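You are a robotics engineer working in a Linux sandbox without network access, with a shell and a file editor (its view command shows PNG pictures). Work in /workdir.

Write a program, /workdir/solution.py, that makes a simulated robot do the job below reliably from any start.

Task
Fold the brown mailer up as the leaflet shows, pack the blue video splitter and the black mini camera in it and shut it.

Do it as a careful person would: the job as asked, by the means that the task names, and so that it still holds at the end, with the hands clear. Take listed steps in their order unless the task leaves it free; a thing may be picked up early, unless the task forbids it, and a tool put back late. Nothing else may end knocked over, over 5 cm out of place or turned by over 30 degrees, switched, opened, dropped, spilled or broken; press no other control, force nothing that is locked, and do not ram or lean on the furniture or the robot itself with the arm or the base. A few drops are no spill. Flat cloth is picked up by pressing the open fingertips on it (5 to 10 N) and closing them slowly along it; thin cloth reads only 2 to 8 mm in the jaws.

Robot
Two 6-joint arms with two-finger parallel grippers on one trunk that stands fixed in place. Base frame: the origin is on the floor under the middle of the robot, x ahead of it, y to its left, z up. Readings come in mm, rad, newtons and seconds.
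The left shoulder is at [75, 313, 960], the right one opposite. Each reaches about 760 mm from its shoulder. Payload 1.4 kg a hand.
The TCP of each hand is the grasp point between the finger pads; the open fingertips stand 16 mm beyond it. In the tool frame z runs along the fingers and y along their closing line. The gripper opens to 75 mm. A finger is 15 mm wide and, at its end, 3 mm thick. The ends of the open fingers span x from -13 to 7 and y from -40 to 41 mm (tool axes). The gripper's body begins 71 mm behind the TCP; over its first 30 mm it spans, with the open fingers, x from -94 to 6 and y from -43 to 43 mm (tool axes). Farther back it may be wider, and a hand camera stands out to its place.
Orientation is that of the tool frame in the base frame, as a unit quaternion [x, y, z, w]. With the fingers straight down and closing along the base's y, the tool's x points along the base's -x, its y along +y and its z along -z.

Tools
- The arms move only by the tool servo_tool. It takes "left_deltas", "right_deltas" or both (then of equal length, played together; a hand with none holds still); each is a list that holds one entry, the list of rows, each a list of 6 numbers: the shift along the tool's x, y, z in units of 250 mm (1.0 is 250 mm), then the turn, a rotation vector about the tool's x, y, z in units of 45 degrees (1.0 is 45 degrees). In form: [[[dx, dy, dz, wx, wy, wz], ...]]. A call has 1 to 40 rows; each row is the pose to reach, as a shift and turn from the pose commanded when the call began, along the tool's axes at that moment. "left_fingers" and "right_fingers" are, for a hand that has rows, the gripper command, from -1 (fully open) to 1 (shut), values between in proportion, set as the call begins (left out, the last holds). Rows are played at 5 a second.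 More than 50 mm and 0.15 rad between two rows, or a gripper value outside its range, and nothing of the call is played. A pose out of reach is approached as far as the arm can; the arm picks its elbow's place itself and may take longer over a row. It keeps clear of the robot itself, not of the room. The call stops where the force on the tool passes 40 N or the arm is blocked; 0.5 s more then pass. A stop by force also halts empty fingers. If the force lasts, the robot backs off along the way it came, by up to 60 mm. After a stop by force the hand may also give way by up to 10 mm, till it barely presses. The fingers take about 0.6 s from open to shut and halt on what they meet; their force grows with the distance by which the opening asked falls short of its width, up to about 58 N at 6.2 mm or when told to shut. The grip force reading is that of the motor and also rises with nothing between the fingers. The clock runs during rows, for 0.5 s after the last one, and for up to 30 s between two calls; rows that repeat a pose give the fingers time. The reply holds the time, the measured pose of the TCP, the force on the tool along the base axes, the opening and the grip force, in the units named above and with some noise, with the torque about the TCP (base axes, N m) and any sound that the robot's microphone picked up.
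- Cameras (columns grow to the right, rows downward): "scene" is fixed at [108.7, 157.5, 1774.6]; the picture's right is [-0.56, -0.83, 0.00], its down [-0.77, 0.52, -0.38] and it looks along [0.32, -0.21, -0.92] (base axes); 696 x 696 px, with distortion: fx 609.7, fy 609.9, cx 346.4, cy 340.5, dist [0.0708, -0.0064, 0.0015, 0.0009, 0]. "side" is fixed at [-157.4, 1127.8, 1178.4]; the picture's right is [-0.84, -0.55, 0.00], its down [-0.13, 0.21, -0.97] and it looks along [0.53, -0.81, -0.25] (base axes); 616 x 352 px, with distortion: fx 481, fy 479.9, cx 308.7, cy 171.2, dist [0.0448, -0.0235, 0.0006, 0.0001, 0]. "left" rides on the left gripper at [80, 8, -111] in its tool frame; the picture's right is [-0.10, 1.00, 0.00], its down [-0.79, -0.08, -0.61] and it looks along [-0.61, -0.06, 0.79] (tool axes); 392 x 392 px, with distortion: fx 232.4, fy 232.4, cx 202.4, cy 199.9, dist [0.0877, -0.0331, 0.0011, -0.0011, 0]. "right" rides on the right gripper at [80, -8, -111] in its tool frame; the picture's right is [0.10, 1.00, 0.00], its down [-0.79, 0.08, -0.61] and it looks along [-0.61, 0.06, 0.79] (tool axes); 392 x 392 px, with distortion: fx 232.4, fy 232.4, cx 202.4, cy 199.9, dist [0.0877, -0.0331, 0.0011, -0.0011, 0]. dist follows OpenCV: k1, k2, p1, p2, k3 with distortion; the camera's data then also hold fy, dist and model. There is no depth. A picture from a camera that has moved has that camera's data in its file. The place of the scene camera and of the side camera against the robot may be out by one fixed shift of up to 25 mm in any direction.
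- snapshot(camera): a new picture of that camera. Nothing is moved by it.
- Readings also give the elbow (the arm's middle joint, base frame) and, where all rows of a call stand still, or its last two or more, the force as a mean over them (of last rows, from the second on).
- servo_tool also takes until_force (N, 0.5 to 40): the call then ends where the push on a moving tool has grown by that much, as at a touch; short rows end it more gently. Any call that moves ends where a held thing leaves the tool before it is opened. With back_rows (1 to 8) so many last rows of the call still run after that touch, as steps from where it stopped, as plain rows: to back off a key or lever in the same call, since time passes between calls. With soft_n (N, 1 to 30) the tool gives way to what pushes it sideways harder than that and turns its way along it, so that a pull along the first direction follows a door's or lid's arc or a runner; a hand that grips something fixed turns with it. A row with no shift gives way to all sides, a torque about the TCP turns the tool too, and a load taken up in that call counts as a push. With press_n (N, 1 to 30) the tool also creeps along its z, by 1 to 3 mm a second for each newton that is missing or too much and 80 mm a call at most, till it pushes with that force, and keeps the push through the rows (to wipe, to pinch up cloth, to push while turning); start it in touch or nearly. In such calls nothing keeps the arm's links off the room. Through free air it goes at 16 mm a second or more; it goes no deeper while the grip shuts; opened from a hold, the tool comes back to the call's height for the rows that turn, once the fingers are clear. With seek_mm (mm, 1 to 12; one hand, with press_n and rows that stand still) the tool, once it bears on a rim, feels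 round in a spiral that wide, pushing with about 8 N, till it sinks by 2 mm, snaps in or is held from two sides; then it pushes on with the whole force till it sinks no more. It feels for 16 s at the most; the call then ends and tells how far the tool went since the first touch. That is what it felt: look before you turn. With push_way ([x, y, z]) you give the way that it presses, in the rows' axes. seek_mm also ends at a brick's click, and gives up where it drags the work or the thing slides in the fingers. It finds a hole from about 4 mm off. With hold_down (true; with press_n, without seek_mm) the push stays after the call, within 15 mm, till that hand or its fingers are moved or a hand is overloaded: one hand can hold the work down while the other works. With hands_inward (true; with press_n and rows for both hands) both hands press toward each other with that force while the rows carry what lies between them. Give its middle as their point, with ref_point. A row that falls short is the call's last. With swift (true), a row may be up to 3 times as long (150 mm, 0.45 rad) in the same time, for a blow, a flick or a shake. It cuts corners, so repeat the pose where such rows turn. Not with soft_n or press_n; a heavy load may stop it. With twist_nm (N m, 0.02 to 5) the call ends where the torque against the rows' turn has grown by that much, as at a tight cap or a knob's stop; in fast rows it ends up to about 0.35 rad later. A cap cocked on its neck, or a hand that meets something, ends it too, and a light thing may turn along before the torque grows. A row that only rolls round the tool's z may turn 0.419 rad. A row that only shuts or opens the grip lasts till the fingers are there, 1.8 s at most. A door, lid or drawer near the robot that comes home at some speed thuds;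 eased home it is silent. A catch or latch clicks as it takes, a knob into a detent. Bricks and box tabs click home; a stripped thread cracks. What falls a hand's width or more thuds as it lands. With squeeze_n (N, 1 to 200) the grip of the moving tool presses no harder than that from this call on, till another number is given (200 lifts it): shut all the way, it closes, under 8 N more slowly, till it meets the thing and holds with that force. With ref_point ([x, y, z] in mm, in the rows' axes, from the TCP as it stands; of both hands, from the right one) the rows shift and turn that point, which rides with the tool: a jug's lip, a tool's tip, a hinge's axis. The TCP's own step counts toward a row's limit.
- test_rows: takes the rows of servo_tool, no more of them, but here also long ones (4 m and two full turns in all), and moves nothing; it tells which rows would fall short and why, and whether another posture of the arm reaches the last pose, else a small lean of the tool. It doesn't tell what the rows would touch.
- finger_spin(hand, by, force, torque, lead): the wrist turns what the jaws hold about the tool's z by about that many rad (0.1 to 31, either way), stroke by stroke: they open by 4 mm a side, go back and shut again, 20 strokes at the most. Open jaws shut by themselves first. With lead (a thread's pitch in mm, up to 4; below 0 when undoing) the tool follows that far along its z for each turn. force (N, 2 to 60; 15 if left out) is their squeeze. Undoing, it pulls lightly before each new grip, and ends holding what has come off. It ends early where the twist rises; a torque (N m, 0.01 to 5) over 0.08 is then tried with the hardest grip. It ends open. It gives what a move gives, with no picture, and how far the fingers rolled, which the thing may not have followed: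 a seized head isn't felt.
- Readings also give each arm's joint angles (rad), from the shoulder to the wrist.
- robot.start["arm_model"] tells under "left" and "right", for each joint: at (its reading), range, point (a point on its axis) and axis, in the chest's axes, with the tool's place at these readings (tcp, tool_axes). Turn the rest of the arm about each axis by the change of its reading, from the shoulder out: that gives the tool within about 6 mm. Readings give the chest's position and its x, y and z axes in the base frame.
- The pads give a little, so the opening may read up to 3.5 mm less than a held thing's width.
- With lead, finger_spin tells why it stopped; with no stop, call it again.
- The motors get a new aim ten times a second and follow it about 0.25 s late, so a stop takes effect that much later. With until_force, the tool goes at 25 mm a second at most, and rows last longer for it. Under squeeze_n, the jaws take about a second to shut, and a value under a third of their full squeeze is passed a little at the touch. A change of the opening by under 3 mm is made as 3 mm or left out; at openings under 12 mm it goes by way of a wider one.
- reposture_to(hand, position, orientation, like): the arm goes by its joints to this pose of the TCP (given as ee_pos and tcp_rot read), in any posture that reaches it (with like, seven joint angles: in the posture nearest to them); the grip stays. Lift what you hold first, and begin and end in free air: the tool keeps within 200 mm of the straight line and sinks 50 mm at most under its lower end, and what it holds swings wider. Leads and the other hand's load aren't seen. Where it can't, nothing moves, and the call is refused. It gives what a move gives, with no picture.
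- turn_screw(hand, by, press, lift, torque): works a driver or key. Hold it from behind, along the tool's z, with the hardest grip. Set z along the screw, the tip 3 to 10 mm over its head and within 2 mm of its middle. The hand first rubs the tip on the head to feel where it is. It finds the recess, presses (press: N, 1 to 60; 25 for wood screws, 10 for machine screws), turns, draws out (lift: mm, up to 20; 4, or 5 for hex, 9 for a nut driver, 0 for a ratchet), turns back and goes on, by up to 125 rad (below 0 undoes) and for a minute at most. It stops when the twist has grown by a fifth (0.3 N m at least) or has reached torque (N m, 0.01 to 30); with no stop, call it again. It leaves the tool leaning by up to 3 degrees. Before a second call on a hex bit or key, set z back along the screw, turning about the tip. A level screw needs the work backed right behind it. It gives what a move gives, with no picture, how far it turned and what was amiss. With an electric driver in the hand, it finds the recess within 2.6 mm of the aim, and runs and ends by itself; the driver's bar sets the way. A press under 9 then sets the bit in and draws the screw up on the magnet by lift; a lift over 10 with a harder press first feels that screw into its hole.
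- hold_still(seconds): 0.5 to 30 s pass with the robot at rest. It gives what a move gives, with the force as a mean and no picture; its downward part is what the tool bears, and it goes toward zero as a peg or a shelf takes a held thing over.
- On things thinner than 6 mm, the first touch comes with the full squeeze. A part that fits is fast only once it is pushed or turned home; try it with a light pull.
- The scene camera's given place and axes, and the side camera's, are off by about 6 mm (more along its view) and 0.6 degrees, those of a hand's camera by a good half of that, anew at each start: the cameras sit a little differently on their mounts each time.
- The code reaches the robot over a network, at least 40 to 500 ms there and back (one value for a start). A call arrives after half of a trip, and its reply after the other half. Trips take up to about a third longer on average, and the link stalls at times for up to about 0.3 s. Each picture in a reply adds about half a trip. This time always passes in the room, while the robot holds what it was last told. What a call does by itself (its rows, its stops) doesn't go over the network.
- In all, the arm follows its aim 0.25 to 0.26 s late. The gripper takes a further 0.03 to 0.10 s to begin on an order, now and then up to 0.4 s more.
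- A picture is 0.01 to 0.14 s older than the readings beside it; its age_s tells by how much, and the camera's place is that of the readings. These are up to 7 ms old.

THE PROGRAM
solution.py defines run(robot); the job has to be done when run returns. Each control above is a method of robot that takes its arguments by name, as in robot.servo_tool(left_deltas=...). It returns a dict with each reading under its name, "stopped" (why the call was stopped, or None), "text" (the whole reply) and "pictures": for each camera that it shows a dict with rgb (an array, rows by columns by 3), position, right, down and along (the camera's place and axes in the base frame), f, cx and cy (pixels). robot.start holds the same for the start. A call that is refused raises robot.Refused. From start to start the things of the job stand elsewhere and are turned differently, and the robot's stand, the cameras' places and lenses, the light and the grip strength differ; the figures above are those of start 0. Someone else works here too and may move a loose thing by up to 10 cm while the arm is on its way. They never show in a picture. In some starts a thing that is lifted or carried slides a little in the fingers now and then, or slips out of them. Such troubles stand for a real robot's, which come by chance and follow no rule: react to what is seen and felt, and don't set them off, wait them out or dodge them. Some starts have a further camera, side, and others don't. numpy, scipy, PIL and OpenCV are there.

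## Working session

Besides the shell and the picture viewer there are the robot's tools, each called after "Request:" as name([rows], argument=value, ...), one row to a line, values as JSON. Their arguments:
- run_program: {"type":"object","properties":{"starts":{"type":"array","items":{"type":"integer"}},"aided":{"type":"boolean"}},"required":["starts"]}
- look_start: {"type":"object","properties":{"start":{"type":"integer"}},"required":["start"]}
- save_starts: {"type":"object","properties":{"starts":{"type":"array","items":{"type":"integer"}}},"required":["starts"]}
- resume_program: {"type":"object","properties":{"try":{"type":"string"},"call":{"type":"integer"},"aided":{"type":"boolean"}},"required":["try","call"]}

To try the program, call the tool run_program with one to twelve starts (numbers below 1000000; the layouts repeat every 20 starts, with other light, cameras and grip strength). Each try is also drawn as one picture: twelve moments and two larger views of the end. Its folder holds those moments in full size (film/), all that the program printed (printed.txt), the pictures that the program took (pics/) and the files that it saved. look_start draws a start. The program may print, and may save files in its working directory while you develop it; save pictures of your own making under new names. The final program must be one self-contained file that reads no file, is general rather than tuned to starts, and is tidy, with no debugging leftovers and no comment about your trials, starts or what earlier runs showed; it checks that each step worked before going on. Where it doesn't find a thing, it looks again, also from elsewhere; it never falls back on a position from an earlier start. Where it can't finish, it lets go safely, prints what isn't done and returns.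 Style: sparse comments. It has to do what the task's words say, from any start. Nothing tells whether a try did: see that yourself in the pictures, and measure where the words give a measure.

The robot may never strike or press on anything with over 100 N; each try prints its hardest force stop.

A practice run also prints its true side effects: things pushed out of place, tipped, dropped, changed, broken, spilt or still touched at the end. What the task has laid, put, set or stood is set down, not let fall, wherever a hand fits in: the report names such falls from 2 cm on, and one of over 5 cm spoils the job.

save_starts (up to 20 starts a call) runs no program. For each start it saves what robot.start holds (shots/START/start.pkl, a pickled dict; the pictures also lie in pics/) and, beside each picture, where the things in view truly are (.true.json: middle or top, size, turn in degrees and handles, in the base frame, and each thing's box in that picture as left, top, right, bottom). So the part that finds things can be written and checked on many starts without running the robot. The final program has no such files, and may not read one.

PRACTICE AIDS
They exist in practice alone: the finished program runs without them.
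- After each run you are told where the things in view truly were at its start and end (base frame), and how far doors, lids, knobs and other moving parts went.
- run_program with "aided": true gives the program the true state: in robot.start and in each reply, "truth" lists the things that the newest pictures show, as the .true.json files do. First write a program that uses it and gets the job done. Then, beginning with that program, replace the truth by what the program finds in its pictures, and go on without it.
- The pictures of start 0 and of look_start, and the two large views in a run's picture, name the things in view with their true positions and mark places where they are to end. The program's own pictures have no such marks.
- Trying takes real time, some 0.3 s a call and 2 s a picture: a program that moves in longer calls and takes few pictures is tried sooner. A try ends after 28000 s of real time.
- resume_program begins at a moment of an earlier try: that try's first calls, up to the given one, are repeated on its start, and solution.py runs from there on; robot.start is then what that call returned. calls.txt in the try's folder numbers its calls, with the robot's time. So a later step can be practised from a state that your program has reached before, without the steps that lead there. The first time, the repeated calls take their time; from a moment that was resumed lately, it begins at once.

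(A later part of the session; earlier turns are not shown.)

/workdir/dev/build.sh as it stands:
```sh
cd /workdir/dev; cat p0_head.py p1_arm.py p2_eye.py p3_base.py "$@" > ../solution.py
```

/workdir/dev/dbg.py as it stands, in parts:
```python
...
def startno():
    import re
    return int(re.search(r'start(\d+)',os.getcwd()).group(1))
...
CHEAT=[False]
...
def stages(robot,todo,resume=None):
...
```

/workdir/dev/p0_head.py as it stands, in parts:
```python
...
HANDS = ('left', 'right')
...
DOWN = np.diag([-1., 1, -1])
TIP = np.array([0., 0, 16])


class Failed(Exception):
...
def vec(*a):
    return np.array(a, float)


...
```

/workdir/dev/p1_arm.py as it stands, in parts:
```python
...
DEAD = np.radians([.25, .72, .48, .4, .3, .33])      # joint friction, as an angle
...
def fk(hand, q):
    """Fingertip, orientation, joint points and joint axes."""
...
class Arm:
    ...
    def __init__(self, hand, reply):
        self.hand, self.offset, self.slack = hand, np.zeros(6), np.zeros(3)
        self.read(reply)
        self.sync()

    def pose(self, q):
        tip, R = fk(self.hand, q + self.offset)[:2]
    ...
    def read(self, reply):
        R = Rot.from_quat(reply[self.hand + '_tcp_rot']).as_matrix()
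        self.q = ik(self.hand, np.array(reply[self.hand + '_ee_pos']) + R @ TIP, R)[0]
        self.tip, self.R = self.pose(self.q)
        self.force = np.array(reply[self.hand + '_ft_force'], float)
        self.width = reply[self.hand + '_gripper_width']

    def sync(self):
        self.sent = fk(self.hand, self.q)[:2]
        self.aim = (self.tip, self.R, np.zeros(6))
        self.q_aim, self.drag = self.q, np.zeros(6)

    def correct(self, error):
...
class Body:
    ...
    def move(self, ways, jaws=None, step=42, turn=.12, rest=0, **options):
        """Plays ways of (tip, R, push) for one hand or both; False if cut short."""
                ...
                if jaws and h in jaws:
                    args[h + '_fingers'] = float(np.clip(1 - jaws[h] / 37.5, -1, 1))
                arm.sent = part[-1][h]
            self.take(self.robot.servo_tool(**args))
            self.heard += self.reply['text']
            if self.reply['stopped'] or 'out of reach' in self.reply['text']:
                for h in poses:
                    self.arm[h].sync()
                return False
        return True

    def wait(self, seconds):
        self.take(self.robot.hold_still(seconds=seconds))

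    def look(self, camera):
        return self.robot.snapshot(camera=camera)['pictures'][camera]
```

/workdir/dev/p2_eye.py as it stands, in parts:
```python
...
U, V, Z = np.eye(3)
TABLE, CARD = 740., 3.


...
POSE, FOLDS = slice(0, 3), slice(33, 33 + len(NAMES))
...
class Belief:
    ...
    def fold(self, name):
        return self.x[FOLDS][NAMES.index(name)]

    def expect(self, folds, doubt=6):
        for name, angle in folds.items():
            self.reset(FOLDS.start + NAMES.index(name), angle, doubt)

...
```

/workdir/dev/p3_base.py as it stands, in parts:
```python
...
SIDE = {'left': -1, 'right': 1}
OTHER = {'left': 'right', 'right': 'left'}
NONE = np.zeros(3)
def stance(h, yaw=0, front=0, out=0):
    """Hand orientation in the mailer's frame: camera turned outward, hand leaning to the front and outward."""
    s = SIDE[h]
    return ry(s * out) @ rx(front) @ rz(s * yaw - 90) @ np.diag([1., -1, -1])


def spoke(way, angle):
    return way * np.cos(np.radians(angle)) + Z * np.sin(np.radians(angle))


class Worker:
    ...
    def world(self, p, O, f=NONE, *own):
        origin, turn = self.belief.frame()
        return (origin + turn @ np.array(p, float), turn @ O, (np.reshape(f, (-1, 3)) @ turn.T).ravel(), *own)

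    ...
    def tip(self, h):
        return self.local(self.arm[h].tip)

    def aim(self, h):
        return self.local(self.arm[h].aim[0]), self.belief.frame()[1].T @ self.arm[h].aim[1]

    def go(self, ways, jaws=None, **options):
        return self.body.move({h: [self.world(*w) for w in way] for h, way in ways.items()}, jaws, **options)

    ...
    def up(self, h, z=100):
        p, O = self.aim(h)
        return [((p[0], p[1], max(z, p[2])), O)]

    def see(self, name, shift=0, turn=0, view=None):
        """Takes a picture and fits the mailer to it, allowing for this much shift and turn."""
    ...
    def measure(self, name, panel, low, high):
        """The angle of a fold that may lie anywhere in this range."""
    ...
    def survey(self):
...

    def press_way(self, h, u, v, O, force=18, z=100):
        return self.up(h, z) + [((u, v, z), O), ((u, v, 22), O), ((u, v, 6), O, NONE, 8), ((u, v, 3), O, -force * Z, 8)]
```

Request:
run_program(starts=[0,19,20,39], aided=true)

```text
start 0: the program ran to its end; ended at 184 s after 81 calls; force stops 0; side effects: none; picture: runs/014_start0/film.png
truly, at the start (base frame, mm): brown mailer middle [388.0, 78.0, 741.0], turned -107.0 degrees; blue video splitter middle [634.0, -148.0, 750.0], turned 117.0 degrees; brown mailer inside top [392.0, 77.0, 743.0], turned -107.0 degrees; black mini camera middle [640.0, 245.0, 751.0], turned -14.0 degrees; folded work shorts middle [408.0, 578.0, 764.0], turned -89.0 degrees; folded work shorts middle [402.0, 569.0, 748.0], turned -91.0 degrees; top tool cabinet drawer middle [551.0, -600.0, 872.0], slid to 0.0 (shut 0.0, open 375.0); second tool cabinet drawer middle [551.0, -600.0, 779.0], slid to 0.0 (shut 0.0, open 375.0); brown mailer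 left front ear middle [337.0, 230.0, 741.0], turned to -0.0 degrees (shut 90.0, open 0.0); brown mailer left inner wall middle [450.0, 286.0, 741.0], turned to 0.0 degrees (shut 90.0, open 0.0); brown mailer right inner wall middle [326.0, -129.0, 741.0], turned to 0.0 degrees (shut 90.0, open 0.0); brown mailer left wall top middle [439.0, 251.0, 741.0], turned to 0.0 degrees (shut 90.0, open 0.0); brown mailer left outer wall middle [428.0, 215.0, 741.0], turned to -0.0 degrees (shut 90.0, open 0.0); brown mailer right wall top middle [337.0, -94.0, 741.0], turned to 0.0 degrees (shut 90.0, open 0.0); third tool cabinet drawer middle [551.0, -600.0, 685.0], slid to 0.0 (shut 0.0, open 375.0)
truly, at the end (base frame, mm): brown mailer middle [382.0, 83.0, 741.0], turned -106.0 degrees; blue video splitter middle [634.0, -148.0, 750.0], turned 117.0 degrees; brown mailer inside top [386.0, 81.0, 743.0], turned -106.0 degrees; black mini camera middle [640.0, 245.0, 751.0], turned -14.0 degrees; brown mailer left back ear middle [506.0, 183.0, 742.0], turned to 0.0 degrees (shut 90.0, open 0.0); brown mailer left outer wall middle [421.0, 219.0, 742.0], turned to 0.0 degrees (shut 90.0, open 0.0); brown mailer left wall top middle [431.0, 255.0, 742.0], turned to 0.0 degrees (shut 90.0, open 0.0); brown mailer left lid wing middle [593.0, 149.0, 742.0], turned to 0.0 degrees (shut 90.0, open 0.0); brown mailer back wall middle [471.0, 57.0, 741.0], turned to 0.0 degrees (shut 90.0, open 0.0); brown mailer left inner wall middle [442.0, 290.0, 746.0], turned to 7.9 degrees (shut 90.0, open 0.0); brown mailer lid middle [559.0, 31.0, 742.0], turned to 0.0 degrees (shut 90.0, open 0.0); brown mailer right inner wall middle [322.0, -126.0, 742.0], turned to 0.0 degrees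 (shut 90.0, open 0.0); brown mailer right wall top middle [332.0, -90.0, 742.0], turned to -0.0 degrees (shut 90.0, open 0.0); brown mailer left front ear middle [330.0, 234.0, 746.0], turned to 0.0 degrees (shut 90.0, open 0.0); brown mailer right outer wall middle [342.0, -54.0, 742.0], turned to 0.0 degrees (shut 90.0, open 0.0); brown mailer right front ear middle [258.0, -18.0, 746.0], turned to 0.0 degrees (shut 90.0, open 0.0)
truly, parts that move: top tool cabinet drawer slides from 0 (shut) to 375 (open) mm: 0 at the start, 0 to 0 on the way, 0 at the end; second tool cabinet drawer slides from 0 (shut) to 375 (open) mm: 0 at the start, 0 to 0 on the way, 0 at the end; brown mailer left front ear turns from 90 (shut) to 0 (open) degrees: -0 at the start, -0 to -0 on the way, 0 at the end; brown mailer left inner wall turns from 90 (shut) to 0 (open) degrees: 0 at the start, -0.5 to 27.9 on the way, 7.9 at the end; brown mailer right inner wall turns from 90 (shut) to 0 (open) degrees: 0 at the start, 0 to 0 on the way, 0 at the end; brown mailer left wall top turns from 90 (shut) to 0 (open) degrees: 0 at the start, 0 to 11.2 on the way, 0 at the end; brown mailer left outer wall turns from 90 (shut) to 0 (open) degrees: -0 at the start, -0.1 to 0.1 on the way, 0 at the end; brown mailer right wall top turns from 90 (shut) to 0 (open) degrees: 0 at the start, 0 to 0 on the way, -0 at the end

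start 19: the program ran to its end; ended at 173 s after 81 calls; force stops 2, the hardest at 41 N; side effects: none; picture: runs/014_start19/film.png
truly, at the start (base frame, mm): brown mailer middle [388.0, 49.0, 741.0], turned -106.0 degrees; blue video splitter middle [599.0, -200.0, 750.0], turned 143.0 degrees; brown mailer inside top [392.0, 48.0, 743.0], turned -106.0 degrees; black mini camera middle [556.0, 269.0, 751.0], turned 23.0 degrees; folded work shorts middle [408.0, 528.0, 764.0], turned -89.0 degrees; folded work shorts middle [402.0, 519.0, 748.0], turned -91.0 degrees; top tool cabinet drawer middle [551.0, -650.0, 872.0], slid to 0.0 (shut 0.0, open 375.0); brown mailer right inner wall middle [329.0, -159.0, 741.0], turned to 0.0 degrees (shut 90.0, open 0.0); brown mailer left front ear middle [336.0, 201.0, 741.0], turned to -0.0 degrees (shut 90.0, open 0.0); brown mailer left inner wall middle [447.0, 258.0, 741.0], turned to 0.0 degrees (shut 90.0, open 0.0); second tool cabinet drawer middle [551.0, -650.0, 779.0], slid to 0.0 (shut 0.0, open 375.0); brown mailer right wall top middle [339.0, -124.0, 741.0], turned to 0.0 degrees (shut 90.0, open 0.0); brown mailer left wall top middle [437.0, 222.0, 741.0], turned to 0.0 degrees (shut 90.0, open 0.0); brown mailer left outer wall middle [427.0, 186.0, 741.0], turned to -0.0 degrees (shut 90.0, open 0.0); brown mailer right outer wall middle [349.0, -88.0, 741.0], turned to -0.0 degrees (shut 90.0, open 0.0)
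truly, at the end (base frame, mm): brown mailer middle [376.0, 56.0, 741.0], turned -106.0 degrees; blue video splitter middle [599.0, -200.0, 750.0], turned 143.0 degrees; brown mailer inside top [380.0, 55.0, 743.0], turned -106.0 degrees; black mini camera middle [556.0, 269.0, 751.0], turned 23.0 degrees; brown mailer left back ear middle [500.0, 158.0, 742.0], turned to 1.0 degrees (shut 90.0, open 0.0); brown mailer left outer wall middle [414.0, 193.0, 742.0], turned to 0.0 degrees (shut 90.0, open 0.0); brown mailer left lid wing middle [587.0, 125.0, 742.0], turned to 0.1 degrees (shut 90.0, open 0.0); brown mailer left wall top middle [424.0, 229.0, 742.0], turned to 0.5 degrees (shut 90.0, open 0.0); brown mailer back wall middle [466.0, 31.0, 741.0], turned to 0.0 degrees (shut 90.0, open 0.0); brown mailer left inner wall middle [434.0, 265.0, 742.0], turned to 0.5 degrees (shut 90.0, open 0.0); brown mailer lid middle [554.0, 7.0, 742.0], turned to 0.0 degrees (shut 90.0, open 0.0); brown mailer right inner wall middle [318.0, -153.0, 742.0], turned to -0.0 degrees (shut 90.0, open 0.0); brown mailer right wall top middle [328.0, -117.0, 742.0], turned to -0.0 degrees (shut 90.0, open 0.0); brown mailer right outer wall middle [338.0, -81.0, 742.0], turned to 0.0 degrees (shut 90.0, open 0.0); brown mailer left front ear middle [323.0, 207.0, 742.0], turned to 0.2 degrees (shut 90.0, open 0.0); brown mailer right front ear middle [253.0, -46.0, 742.0], turned to 0.4 degrees (shut 90.0, open 0.0)
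truly, parts that move: top tool cabinet drawer slides from 0 (shut) to 375 (open) mm: 0 at the start, 0 to 0 on the way, 0 at the end; brown mailer right inner wall turns from 90 (shut) to 0 (open) degrees: 0 at the start, 0 to 0 on the way, -0 at the end; brown mailer left front ear turns from 90 (shut) to 0 (open) degrees: -0 at the start, -0 to 0.3 on the way, 0.2 at the end; brown mailer left inner wall turns from 90 (shut) to 0 (open) degrees: 0 at the start, -0.7 to 4.6 on the way, 0.5 at the end; second tool cabinet drawer slides from 0 (shut) to 375 (open) mm: 0 at the start, 0 to 0 on the way, 0 at the end; brown mailer right wall top turns from 90 (shut) to 0 (open) degrees: 0 at the start, -0.1 to 0 on the way, -0 at the end; brown mailer left wall top turns from 90 (shut) to 0 (open) degrees: 0 at the start, 0 to 4.8 on the way, 0.5 at the end; brown mailer left outer wall turns from 90 (shut) to 0 (open) degrees: -0 at the start, -0.1 to 0.2 on the way, 0 at the end

start 20: the program ran to its end; ended at 134 s after 82 calls; force stops 0; side effects: post box is still touched; picture: runs/014_start20/film.png
truly, at the start (base frame, mm): brown mailer middle [388.0, 78.0, 741.0], turned -107.0 degrees; blue video splitter middle [634.0, -148.0, 750.0], turned 117.0 degrees; brown mailer inside top [392.0, 77.0, 743.0], turned -107.0 degrees; black mini camera middle [640.0, 245.0, 751.0], turned -14.0 degrees; brown mailer left front ear middle [337.0, 230.0, 741.0], turned to -0.0 degrees (shut 90.0, open 0.0); brown mailer front wall middle [299.0, 105.0, 741.0], turned to 0.0 degrees (shut 90.0, open 0.0); brown mailer left outer wall middle [428.0, 215.0, 741.0], turned to -0.0 degrees (shut 90.0, open 0.0); brown mailer left wall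 top middle [439.0, 251.0, 741.0], turned to 0.0 degrees (shut 90.0, open 0.0); top tool cabinet drawer middle [551.0, -600.0, 872.0], slid to 0.0 (shut 0.0, open 375.0); brown mailer left inner wall middle [450.0, 286.0, 741.0], turned to 0.0 degrees (shut 90.0, open 0.0); brown mailer right front ear middle [263.0, -21.0, 741.0], turned to -0.0 degrees (shut 90.0, open 0.0); second tool cabinet drawer middle [551.0, -600.0, 779.0], slid to 0.0 (shut 0.0, open 375.0); brown mailer left back ear middle [513.0, 178.0, 741.0], turned to 0.0 degrees (shut 90.0, open 0.0); brown mailer back wall middle [477.0, 52.0, 741.0], turned to -0.0 degrees (shut 90.0, open 0.0); brown mailer right outer wall middle [347.0, -58.0, 741.0], turned to -0.0 degrees (shut 90.0, open 0.0); brown mailer right inner wall middle [326.0, -129.0, 741.0], turned to 0.0 degrees (shut 90.0, open 0.0)
truly, at the end (base frame, mm): brown mailer middle [394.0, 78.0, 741.0], turned -109.0 degrees; blue video splitter middle [634.0, -149.0, 750.0], turned 117.0 degrees; brown mailer inside top [397.0, 76.0, 743.0], turned -109.0 degrees; black mini camera middle [640.0, 245.0, 751.0], turned -14.0 degrees; brown mailer left back ear middle [523.0, 173.0, 742.0], turned to -0.0 degrees (shut 90.0, open 0.0); brown mailer right outer wall middle [348.0, -57.0, 742.0], turned to 0.0 degrees (shut 90.0, open 0.0); brown mailer left outer wall middle [439.0, 213.0, 741.0], turned to -0.0 degrees (shut 90.0, open 0.0); brown mailer left wall top middle [451.0, 248.0, 742.0], turned to 0.5 degrees (shut 90.0, open 0.0); brown mailer right back ear middle [438.0, -76.0, 742.0], turned to 0.0 degrees (shut 90.0, open 0.0); brown mailer right wall top middle [336.0, -93.0, 742.0], turned to -0.0 degrees (shut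 90.0, open 0.0); brown mailer left inner wall middle [463.0, 283.0, 742.0], turned to 0.6 degrees (shut 90.0, open 0.0); brown mailer right front ear middle [265.0, -17.0, 742.0], turned to 0.0 degrees (shut 90.0, open 0.0); brown mailer left lid wing middle [608.0, 134.0, 742.0], turned to -0.0 degrees (shut 90.0, open 0.0); brown mailer back wall middle [482.0, 48.0, 741.0], turned to 0.0 degrees (shut 90.0, open 0.0); brown mailer front wall middle [306.0, 108.0, 742.0], turned to 0.0 degrees (shut 90.0, open 0.0); brown mailer right inner wall middle [324.0, -127.0, 742.0], turned to -0.0 degrees (shut 90.0, open 0.0)
truly, parts that move: brown mailer left front ear turns from 90 (shut) to 0 (open) degrees: -0 at the start, -0 to 0.4 on the way, 0.4 at the end; brown mailer front wall turns from 90 (shut) to 0 (open) degrees: 0 at the start, 0 to 8.9 on the way, 0 at the end; brown mailer left outer wall turns from 90 (shut) to 0 (open) degrees: -0 at the start, -0 to 4.4 on the way, -0 at the end; brown mailer left wall top turns from 90 (shut) to 0 (open) degrees: 0 at the start, 0 to 4.6 on the way, 0.5 at the end; top tool cabinet drawer slides from 0 (shut) to 375 (open) mm: 0 at the start, 0 to 0 on the way, 0 at the end; brown mailer left inner wall turns from 90 (shut) to 0 (open) degrees: 0 at the start, 0 to 4.3 on the way, 0.6 at the end; brown mailer right front ear turns from 90 (shut) to 0 (open) degrees: -0 at the start, -0 to -0 on the way, 0 at the end; second tool cabinet drawer slides from 0 (shut) to 375 (open) mm: 0 at the start, 0 to 0 on the way, 0 at the end

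start 39: the program ran to its end; ended at 114 s after 82 calls; force stops 0; side effects: post box is still touched; picture: runs/014_start39/film.png
truly, at the start (base frame, mm): brown mailer middle [388.0, 49.0, 741.0], turned -106.0 degrees; blue video splitter middle [599.0, -200.0, 750.0], turned 143.0 degrees; brown mailer inside top [392.0, 48.0, 743.0], turned -106.0 degrees; black mini camera middle [556.0, 269.0, 751.0], turned 23.0 degrees; brown mailer right outer wall middle [349.0, -88.0, 741.0], turned to -0.0 degrees (shut 90.0, open 0.0); brown mailer right wall top middle [339.0, -124.0, 741.0], turned to 0.0 degrees (shut 90.0, open 0.0); folded work shorts middle [408.0, 528.0, 764.0], turned -89.0 degrees; brown mailer right front ear middle [264.0, -52.0, 741.0], turned to -0.0 degrees (shut 90.0, open 0.0); brown mailer right inner wall middle [329.0, -159.0, 741.0], turned to 0.0 degrees (shut 90.0, open 0.0); folded work shorts middle [402.0, 520.0, 748.0], turned -91.0 degrees; brown mailer right back ear middle [440.0, -102.0, 741.0], turned to 0.0 degrees (shut 90.0, open 0.0); brown mailer front wall middle [299.0, 75.0, 741.0], turned to 0.0 degrees (shut 90.0, open 0.0); brown mailer back wall middle [478.0, 24.0, 741.0], turned to -0.0 degrees (shut 90.0, open 0.0); brown mailer right lid wing middle [532.0, -119.0, 741.0], turned to 0.0 degrees (shut 90.0, open 0.0); brown mailer lid middle [565.0, -1.0, 741.0], turned to -0.0 degrees (shut 90.0, open 0.0); brown mailer left front ear middle [336.0, 201.0, 741.0], turned to -0.0 degrees (shut 90.0, open 0.0)
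truly, at the end (base frame, mm): brown mailer middle [397.0, 47.0, 741.0], turned -110.0 degrees; blue video splitter middle [599.0, -200.0, 750.0], turned 143.0 degrees; brown mailer inside top [401.0, 45.0, 743.0], turned -110.0 degrees; black mini camera middle [556.0, 269.0, 751.0], turned 23.0 degrees; brown mailer left back ear middle [528.0, 140.0, 742.0], turned to -0.0 degrees (shut 90.0, open 0.0); brown mailer right outer wall middle [350.0, -87.0, 742.0], turned to 0.0 degrees (shut 90.0, open 0.0); brown mailer left outer wall middle [445.0, 181.0, 742.0], turned to -0.0 degrees (shut 90.0, open 0.0); brown mailer right wall top middle [337.0, -123.0, 742.0], turned to -0.0 degrees (shut 90.0, open 0.0); brown mailer right back ear middle [440.0, -108.0, 742.0], turned to 0.0 degrees (shut 90.0, open 0.0); brown mailer left wall top middle [458.0, 216.0, 742.0], turned to 0.5 degrees (shut 90.0, open 0.0); brown mailer right front ear middle [267.0, -46.0, 742.0], turned to 0.0 degrees (shut 90.0, open 0.0); brown mailer left lid wing middle [612.0, 100.0, 742.0], turned to -0.0 degrees (shut 90.0, open 0.0); brown mailer left inner wall middle [470.0, 251.0, 742.0], turned to 0.7 degrees (shut 90.0, open 0.0); brown mailer back wall middle [485.0, 15.0, 741.0], turned to 0.0 degrees (shut 90.0, open 0.0); brown mailer right inner wall middle [325.0, -157.0, 742.0], turned to -0.0 degrees (shut 90.0, open 0.0); brown mailer front wall middle [310.0, 78.0, 742.0], turned to 0.0 degrees (shut 90.0, open 0.0)
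truly, parts that move: brown mailer right outer wall turns from 90 (shut) to 0 (open) degrees: -0 at the start, -0 to -0 on the way, 0 at the end; brown mailer right wall top turns from 90 (shut) to 0 (open) degrees: 0 at the start, 0 to 0 on the way, -0 at the end; brown mailer right front ear turns from 90 (shut) to 0 (open) degrees: -0 at the start, -0 to -0 on the way, 0 at the end; brown mailer right inner wall turns from 90 (shut) to 0 (open) degrees: 0 at the start, 0 to 0 on the way, -0 at the end; brown mailer right back ear turns from 90 (shut) to 0 (open) degrees: 0 at the start, 0 to 0 on the way, 0 at the end; brown mailer front wall turns from 90 (shut) to 0 (open) degrees: 0 at the start, 0 to 9.2 on the way, 0 at the end; brown mailer back wall turns from 90 (shut) to 0 (open) degrees: -0 at the start, -0 to -0 on the way, 0 at the end; brown mailer right lid wing turns from 90 (shut) to 0 (open) degrees: 0 at the start, 0 to 0 on the way, 0 at the end
```

```bash
cd /workdir; for r in runs/014_*; do echo == $r; cut -c1-170 $r/trials.txt; grep TEXT $r/log.txt | cut -c1-160; done
```

```text
== runs/014_start0
span l front sq 8 press 20 upto 9 | pad 5.0/-0.2 w 68.4 w 67.9 ang 8.8 fw=9 @387,78,-107
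span l front sq 12 press 25 upto 9 | pad 7.3/-0.8 w 65.8 w 65.5 ang 8.2 fw=8 @387,78,-107
span l front sq 6 press 14 upto 9 | pad 4.7/0.1 w 65.8 w 53.4 ang 0.0  @386,79,-106
span l front sq 10 press 22 upto 30 | pad 5.4/-0.1 w 64.7 w 64.1 ang 29.3 fw=29 @381,80,-106
span l left inner sq 6 press 15 upto 9 | pad -0.5/1.3 w 70.8 w 70.5 ang 5.3 fw=7 liw=5 lwt=4 @381,80,-106
span l left inner sq 6 press 15 upto 38 | pad -1.9/1.2 w 73.1 w 66.4 ang 27.9 fw=7 liw=28 lwt=11 @381,79,-106
span l left back ear sq 5 press 12 upto 7 | pad -1.9/0.4 w 73.1 w 72.8 ang 8.9 lbe=9 liw=8 @381,80,-106
span l left back ear sq 5 press 12 upto 32 | pad 0.7/0.4 w 69.9 w 42.0 ang 0.0 liw=8 @382,82,-106
== runs/014_start19
span l front sq 8 press 20 upto 9 | pad 6.8/-0.2 w 71.9 w 52.2 ang 0.1  @386,50,-106
span l front sq 12 press 25 upto 9 | pad 5.2/0.2 w 69.6 w 69.3 ang 0.2  @382,51,-106
span l front sq 6 press 14 upto 9 | pad 15.2/-1.6 w 71.6 w 52.2 ang 0.0  @381,51,-106
span l front sq 10 press 22 upto 30 | pad 12.4/-1.1 w 60.3 w 60.3 ang 0.5  @374,53,-105
span l left inner sq 6 press 15 upto 9 | pad -2.9/1.4 w 73.1 w 72.5 ang 4.6 liw=5 lwt=5 @375,53,-105
span l left inner sq 6 press 15 upto 38 | pad 1.6/0.7 w 72.5 w 31.0 ang 0.5  @375,54,-105
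span l left back ear sq 5 press 12 upto 7 | pad -2.9/1.6 w 71.3 w 71.0 ang 8.0 lbe=8 @375,54,-106
span l left back ear sq 5 press 12 upto 32 | pad 1.2/0.6 w 72.2 w 37.1 ang 1.0  @376,55,-106
   TEXT ['stopped in row 1 (left hand): the force on the tool passed its limit at 40 N (the readings are from after the stop); the commanded pose is now the mea
   TEXT ["left hand out of reach, approached as far as the arm can: row 5 (row 5: the arm would meet the robot's body; short by 10.0 mm and 0.035 rad)"]
   TEXT ["left hand out of reach, approached as far as the arm can: row 2 (row 2: the arm would meet the robot's body; short by 9.0 mm and 0.035 rad)"]
   TEXT ['stopped in row 3 (left hand): the force on the tool passed its limit at 41 N (the readings are from after the stop); the commanded pose is now the mea
== runs/014_start20
pad l front N 7 t 8 | land 7.5/0.9 s-2.4/1.5 load -6.1/2.1 up -34.5/24.4 ang 0.1  @390,78,-107
pad l front N 5 t 8 | land 11.2/0.5 s-1.8/1.1 load -2.8/1.4 up -4.3/12.2 ang 8.3 fw=8 @390,78,-107
pad l front N 9 t 8 | land 9.1/1.1 s-2.3/2.1 load -5.2/2.5 up -39.6/22.9 ang 0.0  @393,78,-109
pad l front N 7 t 14 | land 10.5/0.6 s8.5/0.3 load -3.8/3.4 up -6.5/13.4 ang 8.9 fw=9 @394,78,-109
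pad l left inner N 5 t 8 | land 3.3/2.1 s-4.2/2.8 load -5.6/3.2 up -5.9/15.8 ang 2.2 low=3 @394,78,-109
pad l left inner N 3.5 t 8 | land 6.2/0.9 s-4.9/2.0 load -5.5/1.9 up -5.4/16.2 ang 2.2 low=4 @394,78,-109
pad l left inner N 7 t 8 | land 7.8/1.1 s-4.3/2.3 load -7.1/2.0 up -8.2/17.8 ang 4.3 liw=4 low=3 lwt=5 @394,78,-109
pad l left back ear N 5 t 8 | land 5.4/0.7 s-3.8/1.8 load -5.1/2.0 up -6.1/14.8 ang 13.3 lbe=13 @394,78,-109
pad l left back ear N 3 t 8 | land 5.5/1.2 s-4.2/2.4 load -4.6/2.1 up -4.5/13.6 ang 11.5 lbe=12 @394,78,-109
pad l left back ear N 7 t 8 | land 6.6/1.0 s-4.0/2.3 load -6.4/2.3 up -7.3/15.1 ang 12.6 lbe=13 @394,78,-109
== runs/014_start39
pad l front N 7 t 8 | land 8.9/1.1 s-2.6/1.7 load -7.1/2.1 up -33.9/20.5 ang 0.0  @391,49,-107
pad l front N 5 t 8 | land 8.6/1.1 s-2.3/1.6 load -3.2/1.7 up -5.1/13.5 ang 9.2 fw=9 @392,49,-108
pad l front N 9 t 8 | land 11.8/1.4 s-0.2/2.7 load -7.9/3.6 up -36.7/21.8 ang 0.0  @396,47,-109
pad l front N 7 t 14 | land 9.9/1.0 s-2.4/2.4 load -4.3/2.2 up -7.7/13.6 ang 9.0 fw=9 @397,47,-110
pad l left inner N 5 t 8 | land 7.6/1.7 s-4.6/2.3 load -6.5/2.3 up -6.5/15.9 ang 2.5 low=3 lwt=3 @397,47,-110
pad l left inner N 3.5 t 8 | land 6.7/1.0 s-4.3/1.6 load -4.7/1.8 up -4.9/15.5 ang 2.1 low=4 @397,47,-110
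pad l left inner N 7 t 8 | land 5.9/0.9 s-4.1/1.8 load -7.0/1.9 up -7.9/17.1 ang 4.1 liw=4 low=3 lwt=4 @397,47,-110
pad l left back ear N 5 t 8 | land 6.4/1.1 s-3.8/2.7 load -5.3/2.6 up -6.6/16.8 ang 14.9 lbe=15 @397,47,-110
pad l left back ear N 3 t 8 | land 5.7/1.2 s-3.5/2.3 load -3.7/2.0 up -3.7/14.1 ang 11.9 lbe=12 @397,47,-110
pad l left back ear N 7 t 8 | land 6.1/1.3 s-4.0/2.8 load -6.7/2.4 up -8.1/16.9 ang 14.7 lbe=15 @397,47,-110
```

```bash
cd /workdir/dev; python3 - <<'E'
s=open('p1_arm.py').read()
s=s.replace("""        self.q_aim, self.drag = self.q, np.zeros(6)
""","""        self.q_aim, self.drag, self.lost = self.q, np.zeros(6), True

    def anchor(self):
        \"\"\"After a stop the command is unknown; hanging free, the arm shows where it is.\"\"\"
        if self.lost and not self.aim[2].any() and self.tip[2] > TABLE + 80:
            self.sent, self.lost = fk(self.hand, self.q + DEAD * self.drag)[:2], False
""")
s=s.replace("""        self.read(reply)
        self.sync()
""","""        self.read(reply)
        self.sync()
        self.lost = False
""")
s=s.replace("""                return False
        return True
""","""                return False
        for h in poses:
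            self.arm[h].anchor()
        return True
""")
open('p1_arm.py','w').write(s)
s=open('p2_eye.py').read()
s=s.replace("TABLE, CARD = 740., 3.\n","CARD = 3.\n")
open('p2_eye.py','w').write(s)
s=open('p0_head.py').read()
s=s.replace("TIP = np.array([0., 0, 16])\n","TIP = np.array([0., 0, 16])\nTABLE = 740.\n")
open('p0_head.py','w').write(s)
s=open('p3_base.py').read()
s=s[:s.index("    def press_way(")]+'''    def rise(self, *hands, z=110):
        low = [h for h in hands if self.aim(h)[0][2] < z - 30]
        if low:
            self.go({h: self.up(h, z) for h in low})

    def pressing(self, u, v, O, force):
        return [((u, v, 100), O), ((u, v, 22), O), ((u, v, 6), O, NONE, 8), ((u, v, 3), O, -force * Z, 8)]
'''
open('p3_base.py','w').write(s)
E
cat > p4_fold.py <<'E'


# ---------------------------------------------------------------- folding

class Folder(Worker):
    def pry(self, h, hinge, way, length, O, force, lift, upto):
        """Lands an open finger beside a flat panel, leans its pad on the edge and raises it by friction."""
        outer = 16 * O[:, 1] * np.sign(O[:, 1] @ way)
        pad = lambda p, f=NONE, *own: (p - outer, O, np.r_[f, np.cross(outer, f)], *own)
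        hinge = hinge * (1, 1, 0)
        spot = hinge + way * (length + 6)
        self.go({h: [pad(spot + 35 * Z), pad(spot + 10 * Z, NONE, 15)]}, {h: 32}, rest=1)
        self.see(h, 3, 1)
        self.go({h: [pad(spot + 2 * Z, NONE, 5), pad(spot, -2 * Z, 5)]})
        hinge[2] = (self.tip(h) + outer)[2]
        for k in range(3):
            self.go({h: [pad(hinge + way * (length - 2), -(3 + k) * way - (2 - .5 * k) * Z, 3)]})
            reach = (self.tip(h) + outer - hinge) @ way
            if reach < length:
                break
        row = lambda a, share=1: pad(hinge + spoke(way, a) * (reach - 1), -force * spoke(way, a) + spoke(way, a + 90) * lift * share)
        start = np.degrees(15 / length)
        self.go({h: [pad(hinge + way * (reach - 1), -force * way - 2 * Z)] * 2 + [row(start * k, k) for k in (.25, .5, .75, 1)]})
        if np.linalg.norm(self.tip(h) + outer - hinge) > reach - 14:
            self.go({h: [row(a) for a in np.linspace(start, upto, 7)[1:]]}, step=10, rest=1)
        end = self.tip(h) + outer
        self.go({h: [pad(end - 4 * Z + 6 * way), pad(end + 20 * way), pad(end + 22 * way + 16 * Z)]}, step=12)

    def arc(self, hinge, way, length, angles, O, push, overlap=13):
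        """Carries a raised panel round its crease: by its edge while it rises, by its face from there on."""
        def row(a):
            p = length * spoke(way, a) - overlap * Z + 4 * way if a < 90 else (length - overlap) * spoke(way, a) + 4 * spoke(way, a - 90)
            return np.maximum(hinge + p, (-999, -999, 6)), O(a), push * spoke(way, a + 90)
        return [row(a) for a in angles]

    def back_ear(self, h):
        s, o, name = SIDE[h], OTHER[h], h + ' back ear'
        hinge, way = vec(105 * s, 82, CARD / 2), s * U
        front = self.lean(h, [(172 * s, 82, 90), (65 * s, 82, 90)], out=10, least=4)
        O = lambda a: stance(h, 0, front, np.interp(a, (90, 150), (15, 5)))
        hold = stance(o, 15, self.lean(o, [(-62 * s, 40, 100)], 15, 14), 14)
        self.go({h: self.up(h) + [((150 * s, 82, 90), O(0))], o: self.up(o) * 3 + self.pressing(-62 * s, 40, hold, 18)}, {h: 0, o: 0})
        self.pry(h, hinge, way, 54, O(0), 4.5, 1.8, 60)
        self.belief.expect({name: 24}, 10)
        a = self.measure(h, name, 0, 60)
        rows = self.arc(hinge, way, 54, np.linspace(a, 170, 10), O, 2)
        self.go({h: [(rows[0][0] + 16 * way + 30 * Z, O(a)), (rows[0][0] + 16 * way, O(a))] + rows + [((65 * s, 82, 7), O(170), -4 * Z)]},
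                {h: 0}, step=20, rest=4)
        self.go({h: self.arc(hinge, way, 54, (150, 125, 100, 80), O, 0) + [((128 * s, 82, 85), O(0))]}, step=25)
        self.belief.expect({name: 92}, 6)
        self.measure(h, name, 0, 120)

    def ear_pose(self, h, wall, front):
        """The hand on a back ear, with the back wall at this angle."""
        O = stance(h, 0, front)
        return vec(105 * SIDE[h], 59, 1.5) + 52 * spoke(V, 46 + wall) + 10 * O[:, 2], O

    def ear_lean(self, h, wall):
        return self.lean(h, [self.ear_pose(h, wall, 0)[0] + Z * z for z in (0, 70)], least=int(max(wall - 52, -12)))

    def take_ear(self, h):
        lean = self.ear_lean(h, self.belief.fold('back'))
        off = lambda d: (self.ear_pose(h, self.belief.fold('back'), lean)[0] - d * stance(h, 0, lean)[:, 2], stance(h, 0, lean))
        self.rise(h)
        self.go({h: self.up(h, 110) + [off(80), off(42)]}, {h: 45}, rest=1)
        self.see(h, 3, 1)
        self.go({h: [off(0)]}, step=20)
        self.go({}, {h: 0}, rest=3)
        return lean

    def leave_ear(self, h):
        p, O = self.aim(h)
        self.go({h: [(p, O)]}, {h: 35}, rest=2)
        self.go({h: [(p - 55 * O[:, 2] + 40 * Z, O)]})

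    def raise_back(self, lean, goal=None):
        """Both hands turn the back wall upright by its ears, stroke by stroke, and carry the mailer to the goal."""
        wall, start = self.belief.fold('back'), self.belief.x[POSE].copy()
        pose = lambda h, more=0: self.ear_pose(h, wall + more, lean[h] + more)
        while True:
            gain, ways = min(92 - wall, 52 - max(lean.values())), {h: [] for h in HANDS}
            for k in np.linspace(.125, 1, 8):
                if goal is not None:
                    self.belief.x[POSE] = start + (goal - start) * np.clip((k - .25) / .75, 0, 1)
                for h in HANDS:
                    ways[h].append(self.world(*pose(h, gain * min(1, k * 1.15)), -2.5 * Z))
            self.body.move(ways, step=25, rest=2)
            wall, goal, lean = wall + gain, None, {h: a + gain for h, a in lean.items()}
            self.belief.expect({'back': wall}, 4)
            if wall > 89:
                return lean
            for h in HANDS:
                self.go({h: [pose(h)]}, {h: 24}, rest=1)
                lean[h] = self.ear_lean(h, wall)
                self.go({h: [pose(h)]})
                self.go({}, {h: 0}, rest=3)

    def square_up(self, goal):
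        lean = self.raise_back({h: self.take_ear(h) for h in HANDS}, goal)
        self.body.wait(3)
        self.go({h: [self.ear_pose(h, 92 - less, lean[h] - less) for less in (12, 24, 34)] for h in HANDS})
        self.belief.expect({'back': 58}, 4)
        self.leave_ear('right')
        self.see('right', 12, 4)
        self.hold_base()
        self.leave_ear('left')
        self.belief.expect({'back': 40}, 6)
        self.measure('left', 'back', 0, 70)

    def hold_base(self):
        hold = stance('right', 90, 0, 25)
        self.go({'right': self.up('right', 120) + [((100, 0, 120), hold)] + self.pressing(55, 22, hold, 25)}, {'right': 52})

    def front_wall(self):
        h, hinge = 'left', vec(-62, -59, CARD / 2)
        low = stance(h, 90, 14, 5)
        self.go({h: self.up(h, 110) + [((-120, -50, 110), stance(h, 60, 6, 15)), ((-62, -115, 80), low)]})
        self.pry(h, hinge, -V, 68, low, 5.5, 4, 60)
        self.belief.expect({'front': 24}, 10)
        a = self.measure(h, 'front', 0, 60)
        O = lambda a: stance(h, 90, np.interp(a, (25, 60, 90, 150), (10, 14, 14, 5)), np.interp(a, (20, 90), (10, 25)))
        rows = self.arc(hinge, -V, 68, np.linspace(a, 125, 8), O, 4.5)
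        self.go({h: [(rows[0][0] - 14 * V + 30 * Z, O(a)), (rows[0][0] - 14 * V, O(a))] + rows}, {h: 0}, step=20)
        hold = self.aim('right')[1]
        self.go({h: rows[-1:] * 5 + self.arc(hinge, -V, 68, (140, 155, 170), O, 5) + [((-62, -5, 7), O(170), -8 * Z)],
                 'right': [((55, 22, 3), hold), ((55, 34, 30), hold), ((60, 42, 45), hold)]}, step=25)
        self.go({'right': self.pressing(55, 40, hold, 10)[1:]}, {'right': 0})
        self.go({h: self.arc(hinge, -V, 68, (150, 125, 100, 80), O, 0) + [((-72, -85, 105), O(80))]}, step=25)
        self.belief.expect({'front': 92}, 6)
        self.measure(h, 'front', 0, 120)

    def pinch_front(self, h):
        O = stance(h, 90, 0, 25)
        grip = lambda z: (vec(72 * SIDE[h], -59, 1.5) + 40 * spoke(-V, self.belief.fold('front')) + z * Z, O)
        self.go({h: self.up(h, 110) + [grip(68), grip(42)]}, {h: 50}, rest=1)
        self.see(h, 3, 1)
        self.go({h: [grip(0)]}, step=25)
        self.go({}, {h: 0}, rest=3)
        self.go({h: [(*grip(0), -10 * Z)]})

    def leave_front(self, h):
        p, O = self.aim(h)
        self.go({h: [(p, O)]})
        self.go({}, {h: 45}, rest=1)
        self.go({h: [(p + 70 * Z, O)]})

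    def front_ear(self, h):
        s, name, O = SIDE[h], h + ' front ear', stance(h, 10, 8, 10)
        at = lambda out, back, z=44: ((s * (105 + out), -59 + back, z), O)
        self.rise(h)
        self.go({h: self.up(h, 115) + [at(38, -42, 115), at(38, -42, 80)]}, {h: 0})
        self.see(h, 3, 1)
        path = [at(38, -42), at(38, -15), at(30, 10), at(15, 27), at(0, 32), at(-20, 28), at(-34, 18)]
        self.go({h: path + [(*at(-39, 8), -3 * V)]}, step=20, rest=5)
        self.go({h: path[:3:-1] + [at(16, 32), at(22, 28, 110)]}, step=25)
        self.belief.expect({name: 92}, 6)
        self.measure(h, name, 0, 120)

    def front_ears(self):
        self.pinch_front('left')
        self.front_ear('right')
        self.pinch_front('right')
        self.leave_front('left')
        self.front_ear('left')

    def hold_back_wall(self):
        lean = {'left': self.take_ear('left')}
        self.leave_front('right')
        lean['right'] = self.take_ear('right')
        self.raise_back(lean)
        self.go({'right': [(*self.aim('right'), -16 * Z)]})
        self.leave_ear('left')

    def side_wall(self, h):
        s, v = SIDE[h], -12
        way, foot = s * U, vec(108.5 * s, v, CARD / 2)
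        O = lambda a: stance(h, 0, np.interp(a, (20, 60), (8, 25)), 12)
        self.go({h: self.up(h, 120) + [((200 * s, v - 10, 110), O(60)), ((240 * s, v, 60), O(0))]})
        self.pry(h, foot, way, 141, O(0), 3.5, 1.2, 30)
        self.belief.expect({h + ' outer': 10}, 6)
        self.belief.expect({h + ' top': 2, h + ' inner': 2}, 4)
        a = self.measure(h, h + ' outer', 0, 40)
        rows = self.arc(foot, way, 141, np.linspace(a, 92, 8), O, 1.2, 17)
        self.go({h: [(rows[0][0] + 14 * way + 30 * Z, O(a)), (rows[0][0] + 14 * way, O(a))] + rows}, {h: 0}, step=22)
        O = stance(h, 0, 25, 8)
        inner = lambda u, z, width, f=NONE: (vec(u * s, v, z) + (width / 2 + 2) * spoke(way, -8), O, f)
        self.go({h: [inner(84, 118, 62, -2 * way)]}, {h: 62}, rest=1)
        self.go({h: [inner(66, 101, 62, -2 * way - Z), inner(56, 78, 62, -way - 3 * Z), inner(55, 62, 62, -3 * Z), inner(57, 45, 62, -3 * Z)]}, step=12)
        self.go({h: [inner(68, 28, 44, -2 * Z)]}, {h: 44}, step=8)
        self.go({h: [inner(84, 20, 26)]}, {h: 26}, step=6)
        self.go({h: [((105 * s, v, 20), stance(h, 0, 25, 0))]}, {h: 0}, step=4, rest=3)
        self.belief.expect({h + ' outer': 90, h + ' top': 90, h + ' inner': 90, h + ' front ear': 90, h + ' back ear': 90}, 2)
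E
cat > m5.py <<'E'
class Job(Folder): pass
CHEAT[0]=True
SHY={0:578,1:478,2:578,3:528,4:528,5:528,6:478,7:528,8:528,9:428,10:578,11:428,12:578,13:428,14:578,15:528,16:528,17:528,18:478,19:528}
def snap(j,*cams):
    for c in cams:
        if c in j.body.robot.start['pictures']: j.body.look(c)
def sideR(j):
    j.go({'left':[(*j.aim('left'),-14*Z)]})
    j.leave_ear('right')
    snap(j,'scene','side')
    j.side_wall('right'); snap(j,'scene','side')
def free(j):
    j.go({h:[j.aim(h)] for h in HANDS}); j.go({},{h:35 for h in HANDS},rest=2)
    j.go({h:[(j.aim(h)[0]+(0,-25,85),j.aim(h)[1])] for h in HANDS}); snap(j,'scene','side','left','right')
TODO=[('survey',lambda j:j.survey()),('earR',lambda j:j.back_ear('right')),('earL',lambda j:j.back_ear('left')),
 ('square',lambda j:j.square_up(vec(385,SHY[startno()%20]-441,-90))),('front',lambda j:j.front_wall()),('fears',lambda j:j.front_ears()),
 ('hold',lambda j:j.hold_back_wall()),('sideL',lambda j:(j.side_wall('left'),snap(j,'scene','side'))),('sideR',sideR),('free',free)]
def run(robot): stages(robot,TODO)
E
sh build.sh p4_fold.py dbg.py m5.py; python3 dry.py 0 3 13 4 2 | awk '!s[$0]++'
```

```text
   leave_ear:3 right margin 0.00 row 2 [0.71, 1.23, 0.25, 1.51, 1.63, 0.71] [437.0, 46.0, 888.0]
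   hold_base:2 right margin 0.00 row 0 [0.71, 1.23, 0.25, 1.51, 1.63, 0.71] [437.0, 46.0, 888.0]
start 0 time 268 calls 133
start 3 time 258 calls 126
   hold_back_wall:5 right platform 8
start 13 time 248 calls 119
start 4 time 269 calls 133
   survey:2 left margin 0.02 row 1 [-0.9, 0.43, 1.17, 1.52, 1.57, -0.9] [256.0, 600.0, 1013.0]
   survey:2 right margin 0.02 row 1 [0.87, 0.35, 1.24, 1.52, 1.57, 0.87] [251.0, -20.0, 1022.0]
start 2 time 258 calls 126
```

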